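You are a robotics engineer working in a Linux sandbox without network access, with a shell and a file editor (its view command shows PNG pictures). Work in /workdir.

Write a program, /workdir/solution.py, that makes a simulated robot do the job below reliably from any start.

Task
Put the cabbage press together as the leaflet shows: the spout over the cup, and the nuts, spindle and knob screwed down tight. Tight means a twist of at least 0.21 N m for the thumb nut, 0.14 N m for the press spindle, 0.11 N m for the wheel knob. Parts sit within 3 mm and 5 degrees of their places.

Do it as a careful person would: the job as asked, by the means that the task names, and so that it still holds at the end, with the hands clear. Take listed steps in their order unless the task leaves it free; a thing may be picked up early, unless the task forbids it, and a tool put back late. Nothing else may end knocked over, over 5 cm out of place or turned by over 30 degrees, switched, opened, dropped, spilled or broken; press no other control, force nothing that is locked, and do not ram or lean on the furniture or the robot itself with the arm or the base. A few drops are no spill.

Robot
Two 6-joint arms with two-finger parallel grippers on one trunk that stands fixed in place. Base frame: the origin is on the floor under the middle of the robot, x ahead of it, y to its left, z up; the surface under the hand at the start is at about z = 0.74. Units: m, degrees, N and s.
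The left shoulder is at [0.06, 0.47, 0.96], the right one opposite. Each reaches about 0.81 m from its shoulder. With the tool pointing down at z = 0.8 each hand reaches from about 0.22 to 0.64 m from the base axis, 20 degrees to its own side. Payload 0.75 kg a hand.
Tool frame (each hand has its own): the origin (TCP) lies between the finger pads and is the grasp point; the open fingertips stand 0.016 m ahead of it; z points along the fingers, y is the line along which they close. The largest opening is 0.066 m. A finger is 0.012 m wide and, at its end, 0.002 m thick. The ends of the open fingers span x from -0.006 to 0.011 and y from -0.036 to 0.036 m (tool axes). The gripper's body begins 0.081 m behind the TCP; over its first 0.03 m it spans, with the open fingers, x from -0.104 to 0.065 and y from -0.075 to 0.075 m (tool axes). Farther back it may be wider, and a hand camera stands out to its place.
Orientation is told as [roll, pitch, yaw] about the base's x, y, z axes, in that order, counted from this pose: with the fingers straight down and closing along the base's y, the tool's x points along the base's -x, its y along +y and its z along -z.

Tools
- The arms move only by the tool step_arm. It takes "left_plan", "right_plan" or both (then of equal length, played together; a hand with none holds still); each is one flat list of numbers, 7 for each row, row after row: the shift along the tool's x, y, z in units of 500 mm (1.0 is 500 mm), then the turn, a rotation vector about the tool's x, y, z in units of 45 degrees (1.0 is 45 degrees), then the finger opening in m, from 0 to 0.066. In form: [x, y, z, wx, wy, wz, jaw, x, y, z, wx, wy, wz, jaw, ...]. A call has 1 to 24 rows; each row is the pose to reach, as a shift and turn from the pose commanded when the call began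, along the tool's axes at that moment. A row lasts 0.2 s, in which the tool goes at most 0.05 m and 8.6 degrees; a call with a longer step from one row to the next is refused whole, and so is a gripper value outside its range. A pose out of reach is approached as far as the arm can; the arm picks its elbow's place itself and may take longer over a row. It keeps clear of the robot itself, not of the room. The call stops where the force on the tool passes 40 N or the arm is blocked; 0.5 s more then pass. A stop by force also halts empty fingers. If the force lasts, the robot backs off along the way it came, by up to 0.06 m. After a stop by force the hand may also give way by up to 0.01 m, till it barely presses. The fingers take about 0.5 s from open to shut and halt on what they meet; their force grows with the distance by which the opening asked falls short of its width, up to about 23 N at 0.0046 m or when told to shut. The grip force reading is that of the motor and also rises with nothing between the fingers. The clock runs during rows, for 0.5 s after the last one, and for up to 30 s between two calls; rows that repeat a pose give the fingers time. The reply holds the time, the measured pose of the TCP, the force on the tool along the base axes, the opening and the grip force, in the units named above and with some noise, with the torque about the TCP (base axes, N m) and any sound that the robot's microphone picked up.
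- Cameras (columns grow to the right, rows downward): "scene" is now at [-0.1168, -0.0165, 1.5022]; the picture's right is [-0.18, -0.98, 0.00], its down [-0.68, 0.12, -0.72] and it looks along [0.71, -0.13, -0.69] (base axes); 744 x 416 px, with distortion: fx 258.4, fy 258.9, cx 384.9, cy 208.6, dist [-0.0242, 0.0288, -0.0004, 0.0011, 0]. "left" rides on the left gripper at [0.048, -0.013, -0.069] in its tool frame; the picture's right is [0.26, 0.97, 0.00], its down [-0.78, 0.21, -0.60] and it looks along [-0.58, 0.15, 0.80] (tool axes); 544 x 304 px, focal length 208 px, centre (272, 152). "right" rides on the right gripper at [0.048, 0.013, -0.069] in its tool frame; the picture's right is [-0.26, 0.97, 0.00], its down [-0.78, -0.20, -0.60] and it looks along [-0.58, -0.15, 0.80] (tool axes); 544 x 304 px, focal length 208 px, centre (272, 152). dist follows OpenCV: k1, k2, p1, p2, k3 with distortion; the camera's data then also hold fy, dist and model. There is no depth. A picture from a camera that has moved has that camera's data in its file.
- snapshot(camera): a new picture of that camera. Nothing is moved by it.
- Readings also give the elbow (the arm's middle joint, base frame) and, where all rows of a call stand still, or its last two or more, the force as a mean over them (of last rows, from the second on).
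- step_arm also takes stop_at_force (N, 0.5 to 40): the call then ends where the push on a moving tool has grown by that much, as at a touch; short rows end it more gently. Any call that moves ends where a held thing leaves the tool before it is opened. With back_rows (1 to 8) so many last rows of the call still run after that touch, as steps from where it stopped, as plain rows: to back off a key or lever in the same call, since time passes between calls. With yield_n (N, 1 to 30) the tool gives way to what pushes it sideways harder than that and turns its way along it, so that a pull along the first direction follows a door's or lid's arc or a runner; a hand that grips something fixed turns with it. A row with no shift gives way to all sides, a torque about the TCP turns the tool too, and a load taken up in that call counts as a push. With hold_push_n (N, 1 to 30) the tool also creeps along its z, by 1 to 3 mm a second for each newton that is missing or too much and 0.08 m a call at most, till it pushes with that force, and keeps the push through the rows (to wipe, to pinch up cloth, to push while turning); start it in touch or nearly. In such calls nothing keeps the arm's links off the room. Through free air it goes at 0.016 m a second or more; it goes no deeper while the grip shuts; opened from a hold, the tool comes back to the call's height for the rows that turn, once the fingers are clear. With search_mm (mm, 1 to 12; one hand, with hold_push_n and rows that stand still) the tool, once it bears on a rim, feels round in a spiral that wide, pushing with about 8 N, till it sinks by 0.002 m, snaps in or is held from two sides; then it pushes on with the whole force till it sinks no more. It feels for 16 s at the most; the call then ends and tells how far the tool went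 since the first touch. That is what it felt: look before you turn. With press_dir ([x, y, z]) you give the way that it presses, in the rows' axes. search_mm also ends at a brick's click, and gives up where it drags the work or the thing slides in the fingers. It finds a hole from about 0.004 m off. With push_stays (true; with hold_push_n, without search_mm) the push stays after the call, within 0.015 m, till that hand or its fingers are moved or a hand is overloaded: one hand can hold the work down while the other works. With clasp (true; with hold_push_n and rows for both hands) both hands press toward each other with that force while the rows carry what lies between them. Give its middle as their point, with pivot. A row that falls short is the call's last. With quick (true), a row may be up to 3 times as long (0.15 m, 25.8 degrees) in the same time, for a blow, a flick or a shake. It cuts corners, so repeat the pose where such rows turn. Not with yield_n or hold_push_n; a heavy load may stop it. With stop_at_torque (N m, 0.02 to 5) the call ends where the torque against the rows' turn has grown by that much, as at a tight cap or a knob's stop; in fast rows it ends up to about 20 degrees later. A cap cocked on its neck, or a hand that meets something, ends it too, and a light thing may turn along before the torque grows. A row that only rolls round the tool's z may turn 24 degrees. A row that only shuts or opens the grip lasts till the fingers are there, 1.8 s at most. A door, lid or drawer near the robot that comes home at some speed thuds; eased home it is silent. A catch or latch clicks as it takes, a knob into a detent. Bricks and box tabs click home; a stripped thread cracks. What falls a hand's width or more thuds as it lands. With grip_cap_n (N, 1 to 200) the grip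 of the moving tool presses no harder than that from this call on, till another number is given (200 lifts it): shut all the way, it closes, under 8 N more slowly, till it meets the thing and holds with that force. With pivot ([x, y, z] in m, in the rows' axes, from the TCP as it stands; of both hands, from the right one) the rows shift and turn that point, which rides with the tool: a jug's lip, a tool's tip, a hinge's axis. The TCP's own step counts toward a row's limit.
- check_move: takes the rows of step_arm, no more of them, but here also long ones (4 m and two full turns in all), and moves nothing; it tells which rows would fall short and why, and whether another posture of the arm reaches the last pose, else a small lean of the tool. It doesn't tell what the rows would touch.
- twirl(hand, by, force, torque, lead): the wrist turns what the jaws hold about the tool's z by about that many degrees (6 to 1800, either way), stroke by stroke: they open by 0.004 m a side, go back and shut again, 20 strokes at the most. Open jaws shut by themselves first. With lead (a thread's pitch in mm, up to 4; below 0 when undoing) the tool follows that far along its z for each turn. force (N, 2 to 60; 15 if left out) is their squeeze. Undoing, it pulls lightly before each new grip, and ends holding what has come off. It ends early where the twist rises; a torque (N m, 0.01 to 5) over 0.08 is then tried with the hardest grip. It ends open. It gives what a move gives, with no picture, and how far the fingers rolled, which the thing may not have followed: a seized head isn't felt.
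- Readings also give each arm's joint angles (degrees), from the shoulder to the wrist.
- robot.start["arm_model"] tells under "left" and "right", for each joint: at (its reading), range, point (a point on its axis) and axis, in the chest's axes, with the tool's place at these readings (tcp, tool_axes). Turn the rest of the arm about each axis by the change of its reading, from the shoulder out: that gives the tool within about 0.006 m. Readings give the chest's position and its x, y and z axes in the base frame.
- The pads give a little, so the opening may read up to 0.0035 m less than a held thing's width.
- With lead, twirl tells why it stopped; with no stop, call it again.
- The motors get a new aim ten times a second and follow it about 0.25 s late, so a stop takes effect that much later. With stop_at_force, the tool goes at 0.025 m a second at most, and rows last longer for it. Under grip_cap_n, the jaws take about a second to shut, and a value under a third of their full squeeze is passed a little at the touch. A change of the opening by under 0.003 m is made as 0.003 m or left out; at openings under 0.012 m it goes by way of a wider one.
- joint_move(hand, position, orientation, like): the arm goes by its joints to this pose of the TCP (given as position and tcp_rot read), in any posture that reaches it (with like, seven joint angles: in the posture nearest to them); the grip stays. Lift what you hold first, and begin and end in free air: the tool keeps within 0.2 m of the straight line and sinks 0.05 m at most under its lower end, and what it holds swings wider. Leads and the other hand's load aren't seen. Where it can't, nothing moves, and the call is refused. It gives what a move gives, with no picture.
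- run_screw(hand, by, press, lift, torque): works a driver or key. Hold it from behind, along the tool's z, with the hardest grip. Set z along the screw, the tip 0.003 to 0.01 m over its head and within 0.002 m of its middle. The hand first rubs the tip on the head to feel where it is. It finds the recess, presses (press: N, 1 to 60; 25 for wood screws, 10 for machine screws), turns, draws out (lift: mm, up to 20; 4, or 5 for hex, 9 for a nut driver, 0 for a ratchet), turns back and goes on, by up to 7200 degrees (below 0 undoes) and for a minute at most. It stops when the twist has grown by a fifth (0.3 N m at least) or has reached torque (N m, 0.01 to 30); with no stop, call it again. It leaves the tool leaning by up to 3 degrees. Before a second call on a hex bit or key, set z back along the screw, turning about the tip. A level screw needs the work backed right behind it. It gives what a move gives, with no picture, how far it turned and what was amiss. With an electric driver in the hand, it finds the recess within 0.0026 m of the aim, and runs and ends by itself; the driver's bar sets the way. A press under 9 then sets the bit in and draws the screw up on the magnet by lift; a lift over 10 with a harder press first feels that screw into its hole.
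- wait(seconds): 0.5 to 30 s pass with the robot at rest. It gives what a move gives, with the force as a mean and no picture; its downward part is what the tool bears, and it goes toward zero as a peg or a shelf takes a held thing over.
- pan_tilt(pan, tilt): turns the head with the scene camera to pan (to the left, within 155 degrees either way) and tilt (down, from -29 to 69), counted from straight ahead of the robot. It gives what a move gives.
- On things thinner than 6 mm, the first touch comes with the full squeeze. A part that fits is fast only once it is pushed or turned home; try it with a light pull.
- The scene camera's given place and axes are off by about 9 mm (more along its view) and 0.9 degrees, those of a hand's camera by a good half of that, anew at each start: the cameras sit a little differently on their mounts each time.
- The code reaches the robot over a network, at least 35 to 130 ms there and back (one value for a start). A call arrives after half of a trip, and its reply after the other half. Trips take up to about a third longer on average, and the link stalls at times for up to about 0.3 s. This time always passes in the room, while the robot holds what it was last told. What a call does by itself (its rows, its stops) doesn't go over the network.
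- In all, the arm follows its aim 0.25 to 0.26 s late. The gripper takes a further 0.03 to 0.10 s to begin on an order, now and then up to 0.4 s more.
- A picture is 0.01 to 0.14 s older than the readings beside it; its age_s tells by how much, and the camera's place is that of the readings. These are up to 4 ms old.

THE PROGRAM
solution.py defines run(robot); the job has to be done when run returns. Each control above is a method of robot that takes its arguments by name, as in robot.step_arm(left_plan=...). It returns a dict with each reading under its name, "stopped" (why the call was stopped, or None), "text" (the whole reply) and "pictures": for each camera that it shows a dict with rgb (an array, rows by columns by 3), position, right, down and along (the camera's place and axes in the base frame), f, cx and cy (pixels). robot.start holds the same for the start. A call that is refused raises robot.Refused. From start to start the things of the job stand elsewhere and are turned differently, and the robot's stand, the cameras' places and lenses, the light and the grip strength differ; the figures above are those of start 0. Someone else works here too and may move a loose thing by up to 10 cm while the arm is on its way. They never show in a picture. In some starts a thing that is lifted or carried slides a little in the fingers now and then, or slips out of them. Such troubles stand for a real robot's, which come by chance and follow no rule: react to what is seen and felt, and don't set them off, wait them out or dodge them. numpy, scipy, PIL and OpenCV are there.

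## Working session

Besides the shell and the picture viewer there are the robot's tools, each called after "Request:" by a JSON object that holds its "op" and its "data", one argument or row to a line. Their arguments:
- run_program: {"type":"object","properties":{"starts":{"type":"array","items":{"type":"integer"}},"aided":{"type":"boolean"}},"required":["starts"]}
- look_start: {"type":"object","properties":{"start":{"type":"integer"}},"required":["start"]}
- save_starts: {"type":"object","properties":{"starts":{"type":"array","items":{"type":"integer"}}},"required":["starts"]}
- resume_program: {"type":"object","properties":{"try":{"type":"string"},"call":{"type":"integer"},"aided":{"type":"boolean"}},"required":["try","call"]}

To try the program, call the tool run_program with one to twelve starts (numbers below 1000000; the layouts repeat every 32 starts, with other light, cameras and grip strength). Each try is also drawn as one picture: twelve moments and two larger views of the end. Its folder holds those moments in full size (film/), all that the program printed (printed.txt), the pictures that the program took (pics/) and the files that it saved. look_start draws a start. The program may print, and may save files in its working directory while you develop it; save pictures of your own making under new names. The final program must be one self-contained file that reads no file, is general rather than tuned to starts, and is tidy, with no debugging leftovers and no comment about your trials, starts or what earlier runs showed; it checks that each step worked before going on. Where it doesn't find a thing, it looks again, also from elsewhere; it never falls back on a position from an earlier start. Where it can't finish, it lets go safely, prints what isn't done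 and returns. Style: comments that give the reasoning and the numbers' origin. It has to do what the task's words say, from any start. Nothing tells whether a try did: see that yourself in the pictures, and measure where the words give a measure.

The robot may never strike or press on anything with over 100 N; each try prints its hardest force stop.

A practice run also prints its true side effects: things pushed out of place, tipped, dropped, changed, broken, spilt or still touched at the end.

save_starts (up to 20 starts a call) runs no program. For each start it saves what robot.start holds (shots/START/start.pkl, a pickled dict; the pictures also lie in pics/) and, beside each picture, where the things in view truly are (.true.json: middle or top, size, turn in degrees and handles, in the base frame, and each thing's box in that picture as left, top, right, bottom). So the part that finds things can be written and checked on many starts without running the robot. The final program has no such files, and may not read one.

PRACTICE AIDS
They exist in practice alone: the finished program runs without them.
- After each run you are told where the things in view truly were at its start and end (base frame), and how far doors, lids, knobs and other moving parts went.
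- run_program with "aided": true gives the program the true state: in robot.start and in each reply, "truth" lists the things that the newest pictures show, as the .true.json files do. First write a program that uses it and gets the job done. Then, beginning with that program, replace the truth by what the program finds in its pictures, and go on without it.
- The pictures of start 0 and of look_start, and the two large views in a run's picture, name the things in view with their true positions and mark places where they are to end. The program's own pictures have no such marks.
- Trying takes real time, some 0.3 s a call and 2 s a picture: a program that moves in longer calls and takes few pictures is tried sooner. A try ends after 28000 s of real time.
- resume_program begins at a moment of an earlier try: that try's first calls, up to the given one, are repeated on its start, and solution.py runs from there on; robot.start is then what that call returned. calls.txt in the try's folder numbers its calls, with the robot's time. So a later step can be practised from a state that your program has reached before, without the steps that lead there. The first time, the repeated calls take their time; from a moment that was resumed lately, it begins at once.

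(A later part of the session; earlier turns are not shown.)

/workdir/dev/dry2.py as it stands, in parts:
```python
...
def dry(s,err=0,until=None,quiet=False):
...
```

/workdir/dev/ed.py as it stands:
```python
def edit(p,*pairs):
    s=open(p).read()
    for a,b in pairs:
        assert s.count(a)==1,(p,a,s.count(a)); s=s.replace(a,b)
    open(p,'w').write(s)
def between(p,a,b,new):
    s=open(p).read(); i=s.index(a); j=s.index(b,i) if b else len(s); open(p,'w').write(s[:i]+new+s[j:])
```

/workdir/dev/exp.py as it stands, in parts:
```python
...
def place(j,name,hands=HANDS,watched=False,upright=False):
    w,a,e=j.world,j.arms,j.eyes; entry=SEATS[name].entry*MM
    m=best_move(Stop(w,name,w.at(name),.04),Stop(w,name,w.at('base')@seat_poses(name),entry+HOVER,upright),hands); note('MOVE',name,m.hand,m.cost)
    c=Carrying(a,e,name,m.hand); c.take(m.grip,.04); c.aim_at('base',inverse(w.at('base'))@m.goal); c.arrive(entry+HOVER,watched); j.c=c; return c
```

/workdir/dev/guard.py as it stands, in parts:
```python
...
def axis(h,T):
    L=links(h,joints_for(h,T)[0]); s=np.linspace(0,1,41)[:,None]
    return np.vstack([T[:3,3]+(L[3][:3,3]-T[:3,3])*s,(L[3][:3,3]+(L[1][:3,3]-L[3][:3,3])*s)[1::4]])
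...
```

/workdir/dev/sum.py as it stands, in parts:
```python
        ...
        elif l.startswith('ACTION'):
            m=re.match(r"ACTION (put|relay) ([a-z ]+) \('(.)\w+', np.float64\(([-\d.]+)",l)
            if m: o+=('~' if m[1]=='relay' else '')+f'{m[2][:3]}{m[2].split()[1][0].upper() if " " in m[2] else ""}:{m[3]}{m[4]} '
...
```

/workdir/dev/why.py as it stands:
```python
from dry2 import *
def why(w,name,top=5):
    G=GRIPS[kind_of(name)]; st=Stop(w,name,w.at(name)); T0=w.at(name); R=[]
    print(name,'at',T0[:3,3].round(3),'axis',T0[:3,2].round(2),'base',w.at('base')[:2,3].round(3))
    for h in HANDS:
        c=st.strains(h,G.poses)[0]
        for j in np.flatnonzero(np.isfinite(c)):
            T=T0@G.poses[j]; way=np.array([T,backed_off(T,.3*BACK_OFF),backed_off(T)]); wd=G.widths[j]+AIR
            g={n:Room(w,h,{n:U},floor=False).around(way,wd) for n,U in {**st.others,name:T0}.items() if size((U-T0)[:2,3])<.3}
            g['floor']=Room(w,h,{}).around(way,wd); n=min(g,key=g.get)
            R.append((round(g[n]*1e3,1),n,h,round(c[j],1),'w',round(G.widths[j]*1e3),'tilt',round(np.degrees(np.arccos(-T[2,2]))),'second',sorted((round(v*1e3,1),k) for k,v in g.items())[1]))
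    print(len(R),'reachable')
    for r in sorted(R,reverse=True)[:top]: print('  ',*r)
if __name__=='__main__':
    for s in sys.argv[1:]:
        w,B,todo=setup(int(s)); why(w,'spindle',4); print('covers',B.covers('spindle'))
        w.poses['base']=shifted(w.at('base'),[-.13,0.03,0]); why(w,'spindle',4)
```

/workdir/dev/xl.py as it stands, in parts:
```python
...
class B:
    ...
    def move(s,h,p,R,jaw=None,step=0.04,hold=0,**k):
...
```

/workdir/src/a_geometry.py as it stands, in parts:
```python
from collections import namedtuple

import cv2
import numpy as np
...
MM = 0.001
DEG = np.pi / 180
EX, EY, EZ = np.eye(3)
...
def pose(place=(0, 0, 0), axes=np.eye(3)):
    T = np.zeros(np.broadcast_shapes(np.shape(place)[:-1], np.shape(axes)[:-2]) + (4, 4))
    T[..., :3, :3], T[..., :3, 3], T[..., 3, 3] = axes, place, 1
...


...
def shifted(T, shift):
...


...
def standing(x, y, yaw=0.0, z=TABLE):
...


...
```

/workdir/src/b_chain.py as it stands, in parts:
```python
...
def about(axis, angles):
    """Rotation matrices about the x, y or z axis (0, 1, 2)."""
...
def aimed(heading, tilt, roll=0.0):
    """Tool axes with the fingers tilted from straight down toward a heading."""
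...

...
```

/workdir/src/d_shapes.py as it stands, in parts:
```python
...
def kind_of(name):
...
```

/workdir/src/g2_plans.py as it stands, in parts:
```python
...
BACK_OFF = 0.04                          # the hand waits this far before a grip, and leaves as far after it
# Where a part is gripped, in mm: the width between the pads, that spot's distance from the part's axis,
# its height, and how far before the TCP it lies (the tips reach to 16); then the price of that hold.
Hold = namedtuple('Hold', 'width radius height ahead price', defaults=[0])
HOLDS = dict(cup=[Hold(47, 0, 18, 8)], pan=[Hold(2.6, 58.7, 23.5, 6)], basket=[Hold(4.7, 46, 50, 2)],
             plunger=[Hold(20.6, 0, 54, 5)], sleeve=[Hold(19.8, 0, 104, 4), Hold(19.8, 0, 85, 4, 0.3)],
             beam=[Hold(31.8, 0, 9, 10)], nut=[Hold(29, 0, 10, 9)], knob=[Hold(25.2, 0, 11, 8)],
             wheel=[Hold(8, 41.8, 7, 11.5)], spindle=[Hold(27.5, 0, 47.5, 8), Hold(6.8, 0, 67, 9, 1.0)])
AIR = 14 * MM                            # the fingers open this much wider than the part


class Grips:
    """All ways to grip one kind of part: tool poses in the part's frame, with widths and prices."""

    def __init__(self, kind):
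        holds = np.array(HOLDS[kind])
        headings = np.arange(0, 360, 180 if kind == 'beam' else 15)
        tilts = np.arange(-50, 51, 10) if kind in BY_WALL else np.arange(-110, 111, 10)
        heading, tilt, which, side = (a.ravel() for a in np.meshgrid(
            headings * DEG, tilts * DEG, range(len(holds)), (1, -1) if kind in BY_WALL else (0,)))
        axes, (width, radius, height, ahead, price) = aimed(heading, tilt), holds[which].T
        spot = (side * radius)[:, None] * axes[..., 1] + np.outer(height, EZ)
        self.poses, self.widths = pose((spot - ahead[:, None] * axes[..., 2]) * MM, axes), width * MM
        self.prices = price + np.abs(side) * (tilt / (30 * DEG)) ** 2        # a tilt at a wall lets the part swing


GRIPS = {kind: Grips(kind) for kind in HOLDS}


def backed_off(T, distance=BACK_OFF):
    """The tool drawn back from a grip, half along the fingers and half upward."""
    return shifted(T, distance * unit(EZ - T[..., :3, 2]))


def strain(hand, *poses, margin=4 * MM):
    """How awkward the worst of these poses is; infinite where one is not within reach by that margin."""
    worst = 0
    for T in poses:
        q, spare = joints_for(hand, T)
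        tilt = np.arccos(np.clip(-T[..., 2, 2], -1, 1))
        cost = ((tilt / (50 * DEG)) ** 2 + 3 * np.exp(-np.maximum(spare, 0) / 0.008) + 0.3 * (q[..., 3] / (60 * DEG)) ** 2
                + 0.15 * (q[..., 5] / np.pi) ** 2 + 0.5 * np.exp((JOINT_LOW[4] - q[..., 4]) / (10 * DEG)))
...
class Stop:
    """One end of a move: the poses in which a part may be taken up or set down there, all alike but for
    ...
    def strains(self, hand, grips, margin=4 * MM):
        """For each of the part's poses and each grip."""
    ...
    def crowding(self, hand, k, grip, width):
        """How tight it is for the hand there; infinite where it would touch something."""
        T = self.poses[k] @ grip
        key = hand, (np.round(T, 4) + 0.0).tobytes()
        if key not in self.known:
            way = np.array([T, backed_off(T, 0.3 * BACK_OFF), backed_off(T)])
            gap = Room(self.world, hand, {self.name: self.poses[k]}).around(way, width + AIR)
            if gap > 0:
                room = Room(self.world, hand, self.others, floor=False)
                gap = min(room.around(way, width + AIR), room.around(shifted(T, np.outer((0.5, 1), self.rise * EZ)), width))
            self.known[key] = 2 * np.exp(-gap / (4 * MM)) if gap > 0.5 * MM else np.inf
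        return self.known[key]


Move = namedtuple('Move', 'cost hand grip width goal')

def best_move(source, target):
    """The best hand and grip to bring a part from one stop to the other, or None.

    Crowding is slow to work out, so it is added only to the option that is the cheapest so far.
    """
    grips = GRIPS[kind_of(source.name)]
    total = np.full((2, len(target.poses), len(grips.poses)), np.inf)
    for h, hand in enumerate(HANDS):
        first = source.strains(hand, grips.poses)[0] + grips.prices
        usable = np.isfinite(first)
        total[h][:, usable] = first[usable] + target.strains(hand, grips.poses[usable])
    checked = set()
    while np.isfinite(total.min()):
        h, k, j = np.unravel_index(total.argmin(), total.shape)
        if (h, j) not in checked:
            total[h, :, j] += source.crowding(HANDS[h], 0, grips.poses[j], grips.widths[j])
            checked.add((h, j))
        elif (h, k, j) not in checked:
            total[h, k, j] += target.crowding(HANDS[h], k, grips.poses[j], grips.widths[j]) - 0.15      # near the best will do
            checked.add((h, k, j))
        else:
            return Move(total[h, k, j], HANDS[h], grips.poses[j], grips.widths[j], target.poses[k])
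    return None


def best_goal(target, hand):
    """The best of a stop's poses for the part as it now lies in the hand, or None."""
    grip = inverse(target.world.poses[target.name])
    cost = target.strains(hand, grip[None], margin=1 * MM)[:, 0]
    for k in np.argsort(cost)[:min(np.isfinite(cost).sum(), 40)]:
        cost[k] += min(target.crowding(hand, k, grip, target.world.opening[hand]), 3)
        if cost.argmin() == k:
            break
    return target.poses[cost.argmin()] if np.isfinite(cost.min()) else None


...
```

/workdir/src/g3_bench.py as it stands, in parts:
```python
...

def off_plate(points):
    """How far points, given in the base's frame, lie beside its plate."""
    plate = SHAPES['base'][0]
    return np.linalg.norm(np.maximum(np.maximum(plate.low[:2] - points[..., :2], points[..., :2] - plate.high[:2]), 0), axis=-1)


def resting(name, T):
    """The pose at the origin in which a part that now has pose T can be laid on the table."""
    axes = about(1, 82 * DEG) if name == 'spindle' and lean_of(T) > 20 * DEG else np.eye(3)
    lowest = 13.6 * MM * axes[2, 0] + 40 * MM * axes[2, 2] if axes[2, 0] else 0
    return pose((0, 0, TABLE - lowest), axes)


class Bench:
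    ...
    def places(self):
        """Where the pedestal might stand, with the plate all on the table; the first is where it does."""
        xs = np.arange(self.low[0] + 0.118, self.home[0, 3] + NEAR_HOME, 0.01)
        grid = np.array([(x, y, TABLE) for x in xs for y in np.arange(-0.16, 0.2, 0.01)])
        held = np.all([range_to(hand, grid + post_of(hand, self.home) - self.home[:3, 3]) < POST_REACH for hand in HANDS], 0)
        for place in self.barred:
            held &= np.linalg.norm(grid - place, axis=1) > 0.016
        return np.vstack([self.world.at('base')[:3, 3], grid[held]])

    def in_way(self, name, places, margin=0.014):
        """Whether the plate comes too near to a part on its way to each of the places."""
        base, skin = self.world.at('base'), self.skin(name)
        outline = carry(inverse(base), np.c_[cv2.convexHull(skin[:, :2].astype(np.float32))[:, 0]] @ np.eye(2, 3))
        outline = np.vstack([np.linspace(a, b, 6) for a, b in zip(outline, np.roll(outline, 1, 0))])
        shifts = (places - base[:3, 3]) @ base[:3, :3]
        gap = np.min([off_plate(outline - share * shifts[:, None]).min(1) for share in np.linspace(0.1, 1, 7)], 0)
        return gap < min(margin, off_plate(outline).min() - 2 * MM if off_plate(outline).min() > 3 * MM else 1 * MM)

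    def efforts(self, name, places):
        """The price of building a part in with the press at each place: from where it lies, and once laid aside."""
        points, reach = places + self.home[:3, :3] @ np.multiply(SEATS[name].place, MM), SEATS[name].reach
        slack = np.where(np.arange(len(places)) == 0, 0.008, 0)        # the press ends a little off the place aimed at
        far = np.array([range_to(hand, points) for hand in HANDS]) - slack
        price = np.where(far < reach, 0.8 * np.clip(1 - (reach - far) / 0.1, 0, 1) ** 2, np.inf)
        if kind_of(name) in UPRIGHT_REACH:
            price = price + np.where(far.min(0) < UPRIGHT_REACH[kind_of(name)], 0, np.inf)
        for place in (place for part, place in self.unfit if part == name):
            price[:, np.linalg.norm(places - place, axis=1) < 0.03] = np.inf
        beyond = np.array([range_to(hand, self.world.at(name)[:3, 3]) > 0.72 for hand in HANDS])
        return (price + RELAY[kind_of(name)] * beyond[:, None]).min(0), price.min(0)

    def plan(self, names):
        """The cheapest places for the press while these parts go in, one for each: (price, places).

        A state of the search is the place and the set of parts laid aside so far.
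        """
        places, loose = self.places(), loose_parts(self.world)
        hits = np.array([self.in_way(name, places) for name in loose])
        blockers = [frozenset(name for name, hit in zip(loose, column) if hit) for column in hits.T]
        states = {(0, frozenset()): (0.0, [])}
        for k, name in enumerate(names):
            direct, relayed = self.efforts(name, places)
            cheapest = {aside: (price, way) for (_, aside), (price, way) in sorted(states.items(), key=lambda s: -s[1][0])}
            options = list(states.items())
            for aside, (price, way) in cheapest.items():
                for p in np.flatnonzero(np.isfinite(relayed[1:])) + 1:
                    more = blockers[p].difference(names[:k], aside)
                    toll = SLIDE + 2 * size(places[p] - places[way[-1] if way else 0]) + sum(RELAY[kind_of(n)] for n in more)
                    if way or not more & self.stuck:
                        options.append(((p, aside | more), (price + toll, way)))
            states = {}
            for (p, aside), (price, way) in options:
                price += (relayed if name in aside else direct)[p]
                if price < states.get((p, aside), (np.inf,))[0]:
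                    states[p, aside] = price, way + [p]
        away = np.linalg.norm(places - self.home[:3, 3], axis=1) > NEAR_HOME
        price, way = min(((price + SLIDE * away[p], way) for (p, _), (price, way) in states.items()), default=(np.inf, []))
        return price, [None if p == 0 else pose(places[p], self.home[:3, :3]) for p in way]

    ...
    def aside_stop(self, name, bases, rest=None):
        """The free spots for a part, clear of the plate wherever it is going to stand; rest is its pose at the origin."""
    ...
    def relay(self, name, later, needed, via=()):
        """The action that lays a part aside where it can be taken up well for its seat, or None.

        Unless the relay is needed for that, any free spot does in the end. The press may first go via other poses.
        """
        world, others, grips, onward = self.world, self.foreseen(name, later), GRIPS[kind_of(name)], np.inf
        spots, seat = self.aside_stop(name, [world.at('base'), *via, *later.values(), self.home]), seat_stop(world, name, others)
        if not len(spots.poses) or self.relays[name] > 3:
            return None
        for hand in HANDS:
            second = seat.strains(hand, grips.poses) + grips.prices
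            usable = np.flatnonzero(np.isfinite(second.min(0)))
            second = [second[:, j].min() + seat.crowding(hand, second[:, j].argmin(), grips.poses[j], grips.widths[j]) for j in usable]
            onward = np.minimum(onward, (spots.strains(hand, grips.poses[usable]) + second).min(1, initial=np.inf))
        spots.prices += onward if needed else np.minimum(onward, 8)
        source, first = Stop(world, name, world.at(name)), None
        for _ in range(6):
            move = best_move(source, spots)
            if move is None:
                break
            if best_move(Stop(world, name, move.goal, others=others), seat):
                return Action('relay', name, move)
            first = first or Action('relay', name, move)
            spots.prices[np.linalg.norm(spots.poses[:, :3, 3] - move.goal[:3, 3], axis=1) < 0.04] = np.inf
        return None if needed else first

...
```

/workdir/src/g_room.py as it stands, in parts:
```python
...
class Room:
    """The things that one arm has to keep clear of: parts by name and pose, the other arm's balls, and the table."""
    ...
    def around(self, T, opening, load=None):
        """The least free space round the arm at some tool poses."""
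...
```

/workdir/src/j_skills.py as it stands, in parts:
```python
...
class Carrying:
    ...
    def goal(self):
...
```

```bash
cd /workdir; export OMP_NUM_THREADS=1; python3 - <<'E'
import sys; sys.path[:0]=['dev']
from ed import *
p='src/g2_plans.py'
between(p,'# Where a part is gripped','GRIPS = {','''# Where a part is gripped, in mm: the width between the pads, that spot's distance from the part's axis,
# its height, and how far before the TCP it lies (the tips reach to 16); then the price of that hold,
# and by how many degrees the pads are out of square with the axis.
Hold = namedtuple('Hold', 'width radius height ahead price skew', defaults=[0, 0])
HOLDS = dict(cup=[Hold(47, 0, 18, 8)], pan=[Hold(2.6, 58.7, 23.5, 6)], basket=[Hold(4.7, 46, 50, 2)],
             plunger=[Hold(20.6, 0, 54, 5)], sleeve=[Hold(19.8, 0, 104, 4), Hold(19.8, 0, 85, 4, 0.3)],
             beam=[Hold(31.8, 0, 9, 10)], nut=[Hold(29, 0, 10, 9)], knob=[Hold(25.2, 0, 11, 8)],
             wheel=[Hold(8, 41.8, 7, 11.5)], spindle=[Hold(27.5, 0, 47.5, 8), Hold(6.8, 0, 67, 9, 1.0)])
# Makeshift holds, to get a lying part out of a bad place.
MAKESHIFT = 4.0
RESCUES = dict(sleeve=[Hold(19.8, 0, 60, 10, MAKESHIFT)],
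               spindle=[Hold(27.5, 0, 47.5, 8, MAKESHIFT), Hold(27.5, 0, 47.5, 12, MAKESHIFT + 0.5),
                        *[Hold(13.2, 0, height, 11, MAKESHIFT + 0.5) for height in (12, 26)], Hold(6.8, 0, 73, 11, MAKESHIFT + 1.5),
                        *[Hold(29.3, 0, 47.5, 9, MAKESHIFT + abs(skew) / 12, skew) for skew in (-30, -15, 15, 30)]])
AIR = 14 * MM                            # the fingers open this much wider than the part


class Grips:
    """All ways to grip one kind of part: tool poses in the part's frame, with widths and prices."""

    def __init__(self, kind):
        self.poses, self.widths, self.prices = np.zeros((0, 4, 4)), np.zeros(0), np.zeros(0)
        headings = np.arange(0, 360, 180 if kind == 'beam' else 15)
        if kind in BY_WALL:
            self.add(HOLDS[kind], headings, np.arange(-50, 51, 10), (1, -1))
        else:
            self.add(HOLDS[kind], headings, np.arange(-110, 111, 10))
        if kind in RESCUES:              # a lying part has its y axis level
            self.add(RESCUES[kind], np.array([-12, 0, 12, 168, 180, 192]), np.r_[-150:-29:5, 30:151:5])

    def add(self, holds, headings, tilts, sides=(0,)):
        heading, tilt, which, side = (a.ravel() for a in np.meshgrid(headings * DEG, tilts * DEG, range(len(holds)), sides))
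        width, radius, height, ahead, price, skew = np.array(holds)[which].T
        axes = about(2, heading) @ about(0, skew * DEG) @ aimed(0 * heading, tilt)
        spot = (side * radius)[:, None] * axes[..., 1] + np.outer(height, EZ)
        self.poses = np.vstack([self.poses, pose((spot - ahead[:, None] * axes[..., 2]) * MM, axes)])
        self.widths = np.r_[self.widths, width * MM]
        self.prices = np.r_[self.prices, price + np.abs(side) * (tilt / (30 * DEG)) ** 2]       # a tilt at a wall lets the part swing


''')
edit(p,('''            self.known[key] = 2 * np.exp(-gap / (4 * MM)) if gap > 0.5 * MM else np.inf''',
'''            self.known[key] = 2 * np.exp(-gap / (4 * MM)) + MAKESHIFT * (gap < 0.5 * MM) if gap > -1 * MM else np.inf'''),
('''            if gap > 0:
''','''            if gap > 0.5 * MM:
'''),
('''                gap = min(room.around(way, width + AIR), room.around(shifted(T, np.outer((0.5, 1), self.rise * EZ)), width))
''','''                gap = min(room.around(way, width + AIR), room.around(shifted(T, np.outer((0.5, 1), self.rise * EZ)), width))
            else:
                gap = -np.inf
'''),
('''        usable = np.isfinite(first)
        total[h][:, usable] = first[usable] + target.strains(hand, grips.poses[usable])
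''','''        usable = np.argsort(first)[:np.isfinite(first).sum()]
        if len(usable) * len(target.poses) > 1e5:            # too many to try: only the best grips that have room
            roomy = (j for j in usable if np.isfinite(source.crowding(hand, 0, grips.poses[j], grips.widths[j])))
            usable = np.fromiter(islice(roomy, int(1e5 / len(target.poses))), int)
        total[h][:, usable] = first[usable] + target.strains(hand, grips.poses[usable])
'''),
('''    total = np.full((2, len(target.poses), len(grips.poses)), np.inf)
''','''    total = np.full((2, len(target.poses), len(grips.poses)), np.inf)
'''))
between(p,'def best_move(','def best_goal(','''def best_move(source, target):
    """The best hand and grip to bring a part from one stop to the other, or None.

    Crowding is slow to work out, so it is added only to the option that is the cheapest so far.
    """
    grips, options, rows = GRIPS[kind_of(source.name)], [], []
    for hand in HANDS:
        first = source.strains(hand, grips.poses)[0] + grips.prices
        usable = np.argsort(first)[:np.isfinite(first).sum()]
        if len(usable) * len(target.poses) > 1e5:            # too many to try: only the best grips that have room
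            roomy = (j for j in usable if np.isfinite(source.crowding(hand, 0, grips.poses[j], grips.widths[j])))
            usable = np.fromiter(islice(roomy, int(1e5 / len(target.poses))), int)
        options += [(hand, grips.poses[j], grips.widths[j]) for j in usable]
        rows.append((first[usable] + target.strains(hand, grips.poses[usable])).T)
    total, checked = np.vstack(rows), set()
    while np.isfinite(total.min(initial=np.inf)):
        j, k = np.unravel_index(total.argmin(), total.shape)
        hand, grip, width = options[j]
        if j not in checked:
            total[j] += source.crowding(hand, 0, grip, width)
            checked.add(j)
        elif (j, k) not in checked:
            total[j, k] += target.crowding(hand, k, grip, width) - 0.15          # near the best will do
            checked.add((j, k))
        else:
            return Move(total[j, k], hand, grip, width, target.poses[k])
    return None


''')
between(p,"            gap = Room(self.world, hand, {self.name","        return self.known[key]",'''            gap = -np.inf
            if Room(self.world, hand, {self.name: self.poses[k]}).around(way, width + AIR) > 0:
                room = Room(self.world, hand, self.others, floor=False)
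                gap = min(room.around(way, width + AIR), room.around(shifted(T, np.outer((0.5, 1), self.rise * EZ)), width))
            # The balls are a little larger than the hand, so in need it may graze another part.
            self.known[key] = 2 * np.exp(-gap / (4 * MM)) + 2 * MAKESHIFT * (gap < 0.5 * MM) if gap > -1 * MM else np.inf
''')
edit('src/a_geometry.py',("from collections import namedtuple\n","from collections import namedtuple\nfrom itertools import islice\n"))
p='src/g3_bench.py'
between(p,'def off_plate(','def resting(','''def off_plate(points):
    """How far points, given in the base's frame, lie beside its plate; below 0 they are over it."""
    plate = SHAPES['base'][0]
    out = np.maximum(plate.low[:2] - points[..., :2], points[..., :2] - plate.high[:2])
    return np.linalg.norm(np.maximum(out, 0), axis=-1) + np.minimum(out.max(-1), 0)


''')
edit(p,("return gap < min(margin, off_plate(outline).min() - 2 * MM if off_plate(outline).min() > 3 * MM else 1 * MM)",
        "return gap < min(margin, off_plate(outline).min() - 2 * MM)"),
('''        for place in self.barred:
            held &= np.linalg.norm(grid - place, axis=1) > 0.016
''','''        for place in [self.world.at('base')[:3, 3], *self.barred]:
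            held &= np.linalg.norm(grid - place, axis=1) > 0.016
'''),
("price[:, np.linalg.norm(places - place, axis=1) < 0.03] = np.inf","price[:, np.linalg.norm(places - place, axis=1) < 0.03 - slack] = np.inf"),
("            usable = np.flatnonzero(np.isfinite(second.min(0)))","            usable = np.flatnonzero(np.isfinite(second.min(0)) & (grips.prices < MAKESHIFT))"),
("            if best_move(Stop(world, name, move.goal, others=others), seat):","            after = best_move(Stop(world, name, move.goal, others=others), seat)\n            if after and after.cost < 2 * MAKESHIFT:"))
E
cd dev; python3 why.py 0 4 8 | cut -c1-110; (timeout 560 python3 dry2.py 0 1 2 3 4 5 > /tmp/a.txt 2>&1 &  timeout 560 python3 dry2.py 6 7 8 9 10 11 > /tmp/b.txt 2>&1; wait); cat /tmp/a.txt /tmp/b.txt | cut -c1-260
```

```text
spindle at [ 0.595 -0.051  0.758] axis [ 0.99 -0.11 -0.09] base [0.545 0.009]
13 reachable
   -11.6 base right 1.1 w 29 tilt 42 second (1.4, 'floor')
   -11.6 base right 1.0 w 29 tilt 42 second (-1.0, 'floor')
   -16.2 base right 1.2 w 13 tilt 46 second (6.5, 'floor')
   -16.8 base right 1.0 w 13 tilt 41 second (6.8, 'spindle')
covers False
spindle at [ 0.595 -0.051  0.758] axis [ 0.99 -0.11 -0.09] base [0.415 0.039]
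13 reachable
   5.4 floor right 1.0 w 13 tilt 41 second (6.2, 'spindle')
   5.3 floor right 1.2 w 29 tilt 44 second (5.6, 'spindle')
   2.7 spindle right 1.2 w 29 tilt 44 second (2.8, 'floor')
   1.4 floor right 1.1 w 29 tilt 42 second (2.4, 'sleeve left')
spindle at [ 0.369 -0.2    0.756] axis [-0.84 -0.54  0.04] base [0.492 0.061]
694 reachable
   4.5 wheel right 0.2 w 13 tilt 12 second (4.8, 'plunger')
   4.5 wheel right 0.1 w 13 tilt 12 second (7.0, 'spindle')
   4.2 wheel right 0.2 w 13 tilt 12 second (7.0, 'spindle')
   4.2 plunger right 0.1 w 13 tilt 14 second (4.6, 'wheel')
covers True
spindle at [ 0.369 -0.2    0.756] axis [-0.84 -0.54  0.04] base [0.362 0.091]
694 reachable
   4.5 wheel right 0.2 w 13 tilt 12 second (4.8, 'plunger')
   4.5 wheel right 0.1 w 13 tilt 12 second (7.0, 'spindle')
   4.2 wheel right 0.2 w 13 tilt 12 second (7.0, 'spindle')
   4.2 plunger right 0.1 w 13 tilt 14 second (4.6, 'wheel')
spindle at [ 0.552 -0.041  0.747] axis [0.92 0.36 0.16] base [0.539 0.108]
104 reachable
   4.2 base right 1.6 w 28 tilt 49 second (5.2, 'floor')
   4.2 base right 1.1 w 28 tilt 44 second (5.5, 'floor')
   3.7 spindle right 0.7 w 13 tilt 34 second (4.3, 'floor')
   3.3 base right 0.6 w 13 tilt 29 second (3.7, 'spindle')
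covers False
spindle at [ 0.552 -0.041  0.747] axis [0.92 0.36 0.16] base [0.409 0.138]
104 reachable
   6.6 beam right 0.9 w 28 tilt 39 second (7.2, 'spindle')
   5.9 floor right 0.8 w 28 tilt 39 second (7.2, 'spindle')
   5.5 floor right 1.1 w 28 tilt 44 second (7.2, 'spindle')
   5.2 floor right 1.6 w 28 tilt 49 second (6.8, 'beam')
0 (0.545,0.01):. ~nut:r2.0 >>(0.41,-0.02)...... >>(0.41,-0.05).. ~spe:r12.2 spe:r3.0.. >>(0.54,0.01) [17 acts 26s]
1 (0.494,0.01):.... >>(0.47,-0.03).... >>(0.41,-0.05). spe:r3.7.. >>(0.49,0.00) [15 acts 31s]
2 (0.497,0.06):.... ~nut:l1.1 >>(0.36,0.01)..... ~spe:r5.5 spe:r1.6.. >>(0.49,0.06) [16 acts 29s]
3 (0.548,0.01):. ~nut:r1.2 >>(0.42,0.00)... >>(0.41,-0.05)..... spe:r2.1.. >>(0.54,0.00) [16 acts 39s]
4 (0.492,0.06): ~spe:r11.9.... ~nut:l1.0 >>(0.36,0.01)..... spe:r4.5.. >>(0.48,0.06) [16 acts 67s]
5 (0.595,0.11):.... >>(0.52,0.07) ~nut:r1.7 >>(0.46,0.07). slt:r5.1.. >>(0.46,0.01). >>(0.46,0.08) spe:r3.8 whl:r3.2. >>(0.59,0.11) [18 acts 21s]
6 (0.590,0.06): >>(0.45,0.03)..... slt:r3.0... >>(0.45,-0.09) spe:r2.6.. >>(0.58,0.05) [15 acts 29s]
7 (0.448,0.11):...... bem:l3.1 >>(0.39,0.06).. spe:r3.6.. >>(0.44,0.11) [14 acts 17s]
8 (0.539,0.11):.... ~nut:l1.3 >>(0.40,0.06). slt:r3.1... ~spe:r7.4 spe:r3.3.. >>(0.53,0.10) [16 acts 26s]
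9 (0.593,-0.04):. ~nut:l1.5 ~nut:r1.1 >>(0.45,-0.01)....... >>(0.45,-0.09). spe:r2.2.. >>(0.58,-0.04) [17 acts 44s]
10 (0.549,0.01):. ~spe:r4.1 ~nut:l1.5 >>(0.41,0.05).... slt:r2.9... spe:r1.5.. >>(0.54,0.01) [16 acts 42s]
11 (0.546,0.11):.... ~nut:l1.2 ~nut:l2.9 slt:r2.6 ~slt:r5.8. ~nut:l1.2 ~knb:l1.1 >>(0.40,0.11)... spe:r2.7.. >>(0.54,0.11) [19 acts 63s]
```

```bash
cd /workdir/dev; export OMP_NUM_THREADS=1; cat > tr.py <<'E'
from dry2 import *
import g3_bench
def wrap_(cls,name,show):
    f=getattr(cls,name)
    def g(*a,**k):
        r=f(*a,**k); print('   ',name,show(a,r)); return r
    setattr(cls,name,g)
A=lambda r: r and (r.what,r.name,(r.how.goal[:2,3].round(2),round(r.how.cost,1)) if r.what!='slide' else '')
wrap_(Bench,'toward',lambda a,r:(a[1][:2,3].round(2),A(r),a[0].stuck))
wrap_(Bench,'relay',lambda a,r:(a[1],a[3],A(r)))
wrap_(Bench,'hold',lambda a,r:(a[1],r[0] is not None,r[1]))
wrap_(Bench,'plan',lambda a,r:(round(r[0],1),[None if T is None else tuple(T[:2,3].round(2).tolist()) for T in r[1]][::2]))
wrap_(Bench,'next_action',lambda a,r:('=========',A(r)))
dry(int(sys.argv[1]),until=sys.argv[2])
E
python3 tr.py 11 beam | sed 's/np.float64//g; s/array//g' | awk '/plunger/{f=1} f' | cut -c1-170 | head -44
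```

```text
    next_action ('=========', ('put', 'plunger', (([0.55, 0.11]), (0.6))))
    plan ((9.3), [(0.4, -0.04), (0.4, -0.04), (0.4, -0.04), (0.4, -0.04)])
    plan ((9.3), [(0.4, -0.04), (0.4, -0.04), (0.4, -0.04), (0.4, -0.04)])
    hold ('left', True, [])
    hold ('right', False, [])
    toward (([ 0.4 , -0.04]), None, set())
    plan ((10.5), [(0.42, -0.04), (0.42, -0.04), (0.42, -0.04), (0.42, -0.04)])
    plan ((10.5), [(0.42, -0.04), (0.42, -0.04), (0.42, -0.04), (0.42, -0.04)])
    hold ('left', True, [])
    hold ('right', True, [])
    relay ('nut left', False, ('relay', 'nut left', (([0.39, 0.27]), (1.2))))
    toward (([ 0.42, -0.04]), ('relay', 'nut left', (([0.39, 0.27]), (1.2))), set())
    next_action ('=========', ('relay', 'nut left', (([0.39, 0.27]), (1.2))))
    plan ((8.1), [(0.4, -0.04), (0.4, -0.04), (0.4, -0.04), (0.4, -0.04)])
    plan ((8.1), [(0.4, -0.04), (0.4, -0.04), (0.4, -0.04), (0.4, -0.04)])
    hold ('left', True, [])
    hold ('right', False, [])
    toward (([ 0.4 , -0.04]), None, set())
    plan ((9.3), [(0.42, -0.04), (0.42, -0.04), (0.42, -0.04), (0.42, -0.04)])
    plan ((9.3), [(0.42, -0.04), (0.42, -0.04), (0.42, -0.04), (0.42, -0.04)])
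    hold ('left', True, [])
    hold ('right', True, [])
    relay ('nut right', False, ('relay', 'nut right', (([0.33, 0.15]), (2.9))))
    toward (([ 0.42, -0.04]), ('relay', 'nut right', (([0.33, 0.15]), (2.9))), set())
    next_action ('=========', ('relay', 'nut right', (([0.33, 0.15]), (2.9))))
    plan ((6.9), [(0.4, -0.04), (0.4, -0.04), (0.4, -0.04), (0.4, -0.04)])
    plan ((6.9), [(0.4, -0.04), (0.4, -0.04), (0.4, -0.04), (0.4, -0.04)])
    hold ('left', True, [])
    hold ('right', False, [])
    toward (([ 0.4 , -0.04]), None, set())
    plan ((8.1), [(0.42, -0.04), (0.42, -0.04), (0.42, -0.04), (0.42, -0.04)])
    plan ((8.1), [(0.42, -0.04), (0.42, -0.04), (0.42, -0.04), (0.42, -0.04)])
    hold ('left', True, [])
    hold ('right', True, [])
    relay ('beam', False, None)
    toward (([ 0.42, -0.04]), None, {'beam'})
    plan ((8.6), [None, (0.42, -0.04), (0.42, -0.04), (0.42, -0.04)])
    plan ((8.6), [None, (0.42, -0.04), (0.42, -0.04), (0.42, -0.04)])
    next_action ('=========', ('put', 'sleeve right', (([0.55, 0.03]), (2.6))))
    plan ((6.9), [(0.4, -0.04), (0.4, -0.04), (0.4, -0.04), (0.4, -0.04)])
    plan ((6.9), [(0.4, -0.04), (0.4, -0.04), (0.4, -0.04), (0.4, -0.04)])
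    hold ('left', True, [])
    hold ('right', False, [])
    toward (([ 0.4 , -0.04]), None, set())
```

```bash
cd /workdir; export OMP_NUM_THREADS=1; python3 - <<'E'
import sys; sys.path[:0]=['dev']
from ed import *
p='src/g3_bench.py'
edit(p,('''                    if way or not more & self.stuck:
                        options.append(((p, aside | more), (price + toll, way)))
''','''                    if more & self.stuck:                # later on there may be room for it
                        toll += 3 if way else np.inf
                    options.append(((p, aside | more), (price + toll, way)))
'''),
("0.8 * np.clip(1 - (reach - far) / 0.1, 0, 1) ** 2","1.8 * np.clip(1 - (reach - far) / 0.1, 0, 1) ** 3"))
E
cd dev; (timeout 560 python3 dry2.py -e 0 1 2 3 4 5 > /tmp/a.txt 2>&1 &  timeout 560 python3 dry2.py -e 6 7 8 9 10 11 > /tmp/b.txt 2>&1; wait); cat /tmp/a.txt /tmp/b.txt | cut -c1-260; cd ..; cp -r src bak/c11_src
```

```text
0 (0.545,0.01):. ~nut:r2.0 >>(0.41,-0.02)...... >>(0.41,-0.05).. ~spe:r12.0 spe:r3.0.. >>(0.54,0.01) [17 acts 30s]
1 (0.494,0.01):.... >>(0.47,-0.03).... >>(0.41,-0.05). spe:r3.7.. >>(0.49,0.01) [15 acts 33s]
2 (0.497,0.06):.... ~nut:l1.1 >>(0.36,0.01)..... ~spe:r5.5 spe:r1.6.. >>(0.49,0.06) [16 acts 27s]
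3 (0.548,0.01):. ~nut:r1.2 >>(0.42,0.00)... >>(0.41,-0.05)..... spe:r2.1.. >>(0.54,0.00) [16 acts 35s]
4 (0.492,0.06): ~spe:r11.9.... ~nut:l1.0 >>(0.36,0.01)..... spe:r4.5.. >>(0.48,0.06) [16 acts 68s]
5 (0.595,0.11):.... >>(0.52,0.07). ~nut:r1.7 >>(0.46,0.07) ~nut:l0.6 >>(0.49,0.08) >>(0.52,0.10) **NONE ['sleeve left']** [11 acts 47s]
6 (0.590,0.06): >>(0.45,0.03).... >>(0.45,-0.02)..... >>(0.45,-0.09) spe:r2.6.. >>(0.58,0.05) [16 acts 31s]
7 (0.448,0.11):...... bem:l3.1 >>(0.39,0.06).. spe:r3.6.. >>(0.44,0.11) [14 acts 17s]
8 (0.539,0.11):.... ~nut:l1.3 >>(0.40,0.06). slt:r3.1... ~spe:r7.4 spe:r3.3.. >>(0.53,0.10) [16 acts 26s]
9 (0.593,-0.04): ~nut:r1.7 ~nut:r1.8 >>(0.45,-0.04).... >>(0.45,-0.16)..... spe:r2.1. ~knb:l1.9. >>(0.59,-0.05) [18 acts 35s]
10 (0.549,0.01): ~spe:r4.5 ~nut:l1.2 >>(0.48,-0.02)..... slt:r2.9.. >>(0.41,-0.05). spe:r1.8.. >>(0.54,0.00) [17 acts 65s]
11 (0.546,0.11):.... ~nut:l1.2 ~nut:l2.9 slt:r2.6 ~slt:r5.8. ~nut:l1.5 ~knb:l1.2 >>(0.40,0.07)... spe:r2.7.. >>(0.54,0.11) [19 acts 75s]
```

```bash
cd /workdir/dev; export OMP_NUM_THREADS=1; cat > t6.py <<'E'
from why import *
for s,goal in ((5,(.46,.0)),(11,(.42,-.04))):
    w,B,todo=dry(s,until='sleeve right',quiet=True); g=standing(*goal); later=dict.fromkeys(todo,g)
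    sp=B.aside_stop('beam',[w.at('base'),g,B.home]); print(s,'low',B.low.round(2),'high',B.high.round(2),len(sp.poses),np.unique(sp.poses[:,:2,3].round(2),axis=0)[::3].tolist())
    why(w,'beam',2)
E
python3 t6.py | cut -c1-400
```

```text
5 low [ 0.34 -0.27] high [0.76 0.48] 294 [[0.39, 0.36], [0.45, 0.36], [0.48, 0.33], [0.48, 0.42], [0.51, 0.27], [0.51, 0.36], [0.51, 0.45], [0.54, 0.3], [0.54, 0.39], [0.57, 0.3], [0.57, 0.39], [0.6, 0.3], [0.6, 0.39], [0.63, 0.27], [0.63, 0.39], [0.66, 0.33], [0.66, 0.42], [0.72, -0.09], [0.72, 0.06], [0.72, 0.15]]
beam at [ 0.524 -0.149  0.74 ] axis [-0. -0.  1.] base [0.595 0.111]
10 reachable
   3.3 floor right 0.1 w 32 tilt 0 second (7.0, 'beam')
   3.3 floor right 0.0 w 32 tilt 0 second (7.0, 'beam')
11 low [ 0.28 -0.21] high [0.73 0.4 ] 80 [[0.42, 0.27], [0.42, 0.36], [0.45, 0.33], [0.48, 0.3], [0.51, 0.27], [0.51, 0.36], [0.54, 0.33], [0.72, 0.27]]
beam at [ 0.502 -0.143  0.74 ] axis [-0.  0.  1.] base [0.546 0.114]
12 reachable
   2.9 floor right 0.1 w 32 tilt 0 second (7.0, 'beam')
   2.9 floor right 0.0 w 32 tilt 0 second (7.0, 'beam')
```

```bash
cd /workdir; wc -l src/*.py; cat solution.py; ls dev dev/layouts
```

```text
   215 src/a_geometry.py
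    84 src/b_chain.py
   206 src/c_pictures.py
    89 src/d_shapes.py
   160 src/e_world.py
    75 src/f_sight.py
   159 src/g2_plans.py
   298 src/g3_bench.py
    64 src/g_room.py
   265 src/h_arms.py
    75 src/i_eyes.py
   227 src/j_skills.py
   113 src/k_screws.py
   316 src/m_search.py
   183 src/n_job.py
  2529 total
import sys; sys.path[:0]=['/workdir/dev','/workdir/src']
from rec import *
from n_job import *
def run(robot):
    try: Job(robot).search.survey()
    except Trouble as t: print(t); note('TROUBLE',t)
dev:
__pycache__
aimerr.py
ba.py
bench.py
calw.py
col.py
det.py
det2.py
dry.py
dry2.py
ed.py
err.py
err2.py
exp.py
fing.py
fing2.py
flip.py
fric.py
geo.py
guard.py
haul.py
haul2.py
inhand.py
lag.py
lags.py
lay.py
layouts
layouts_new
lg.sh
mock.py
mont.py
proto.py
prv.py
rec.py
sag.py
shape.py
show.py
showfit.py
stick.py
stick2.py
sum.py
t1.py
t2.py
t3.py
t4.py
t5.py
t6.py
tr.py
vac.py
why.py
xl.py
zoom.py

dev/layouts:
0.pkl
1.pkl
10.pkl
11.pkl
2.pkl
3.pkl
4.pkl
5.pkl
6.pkl
7.pkl
8.pkl
9.pkl
```

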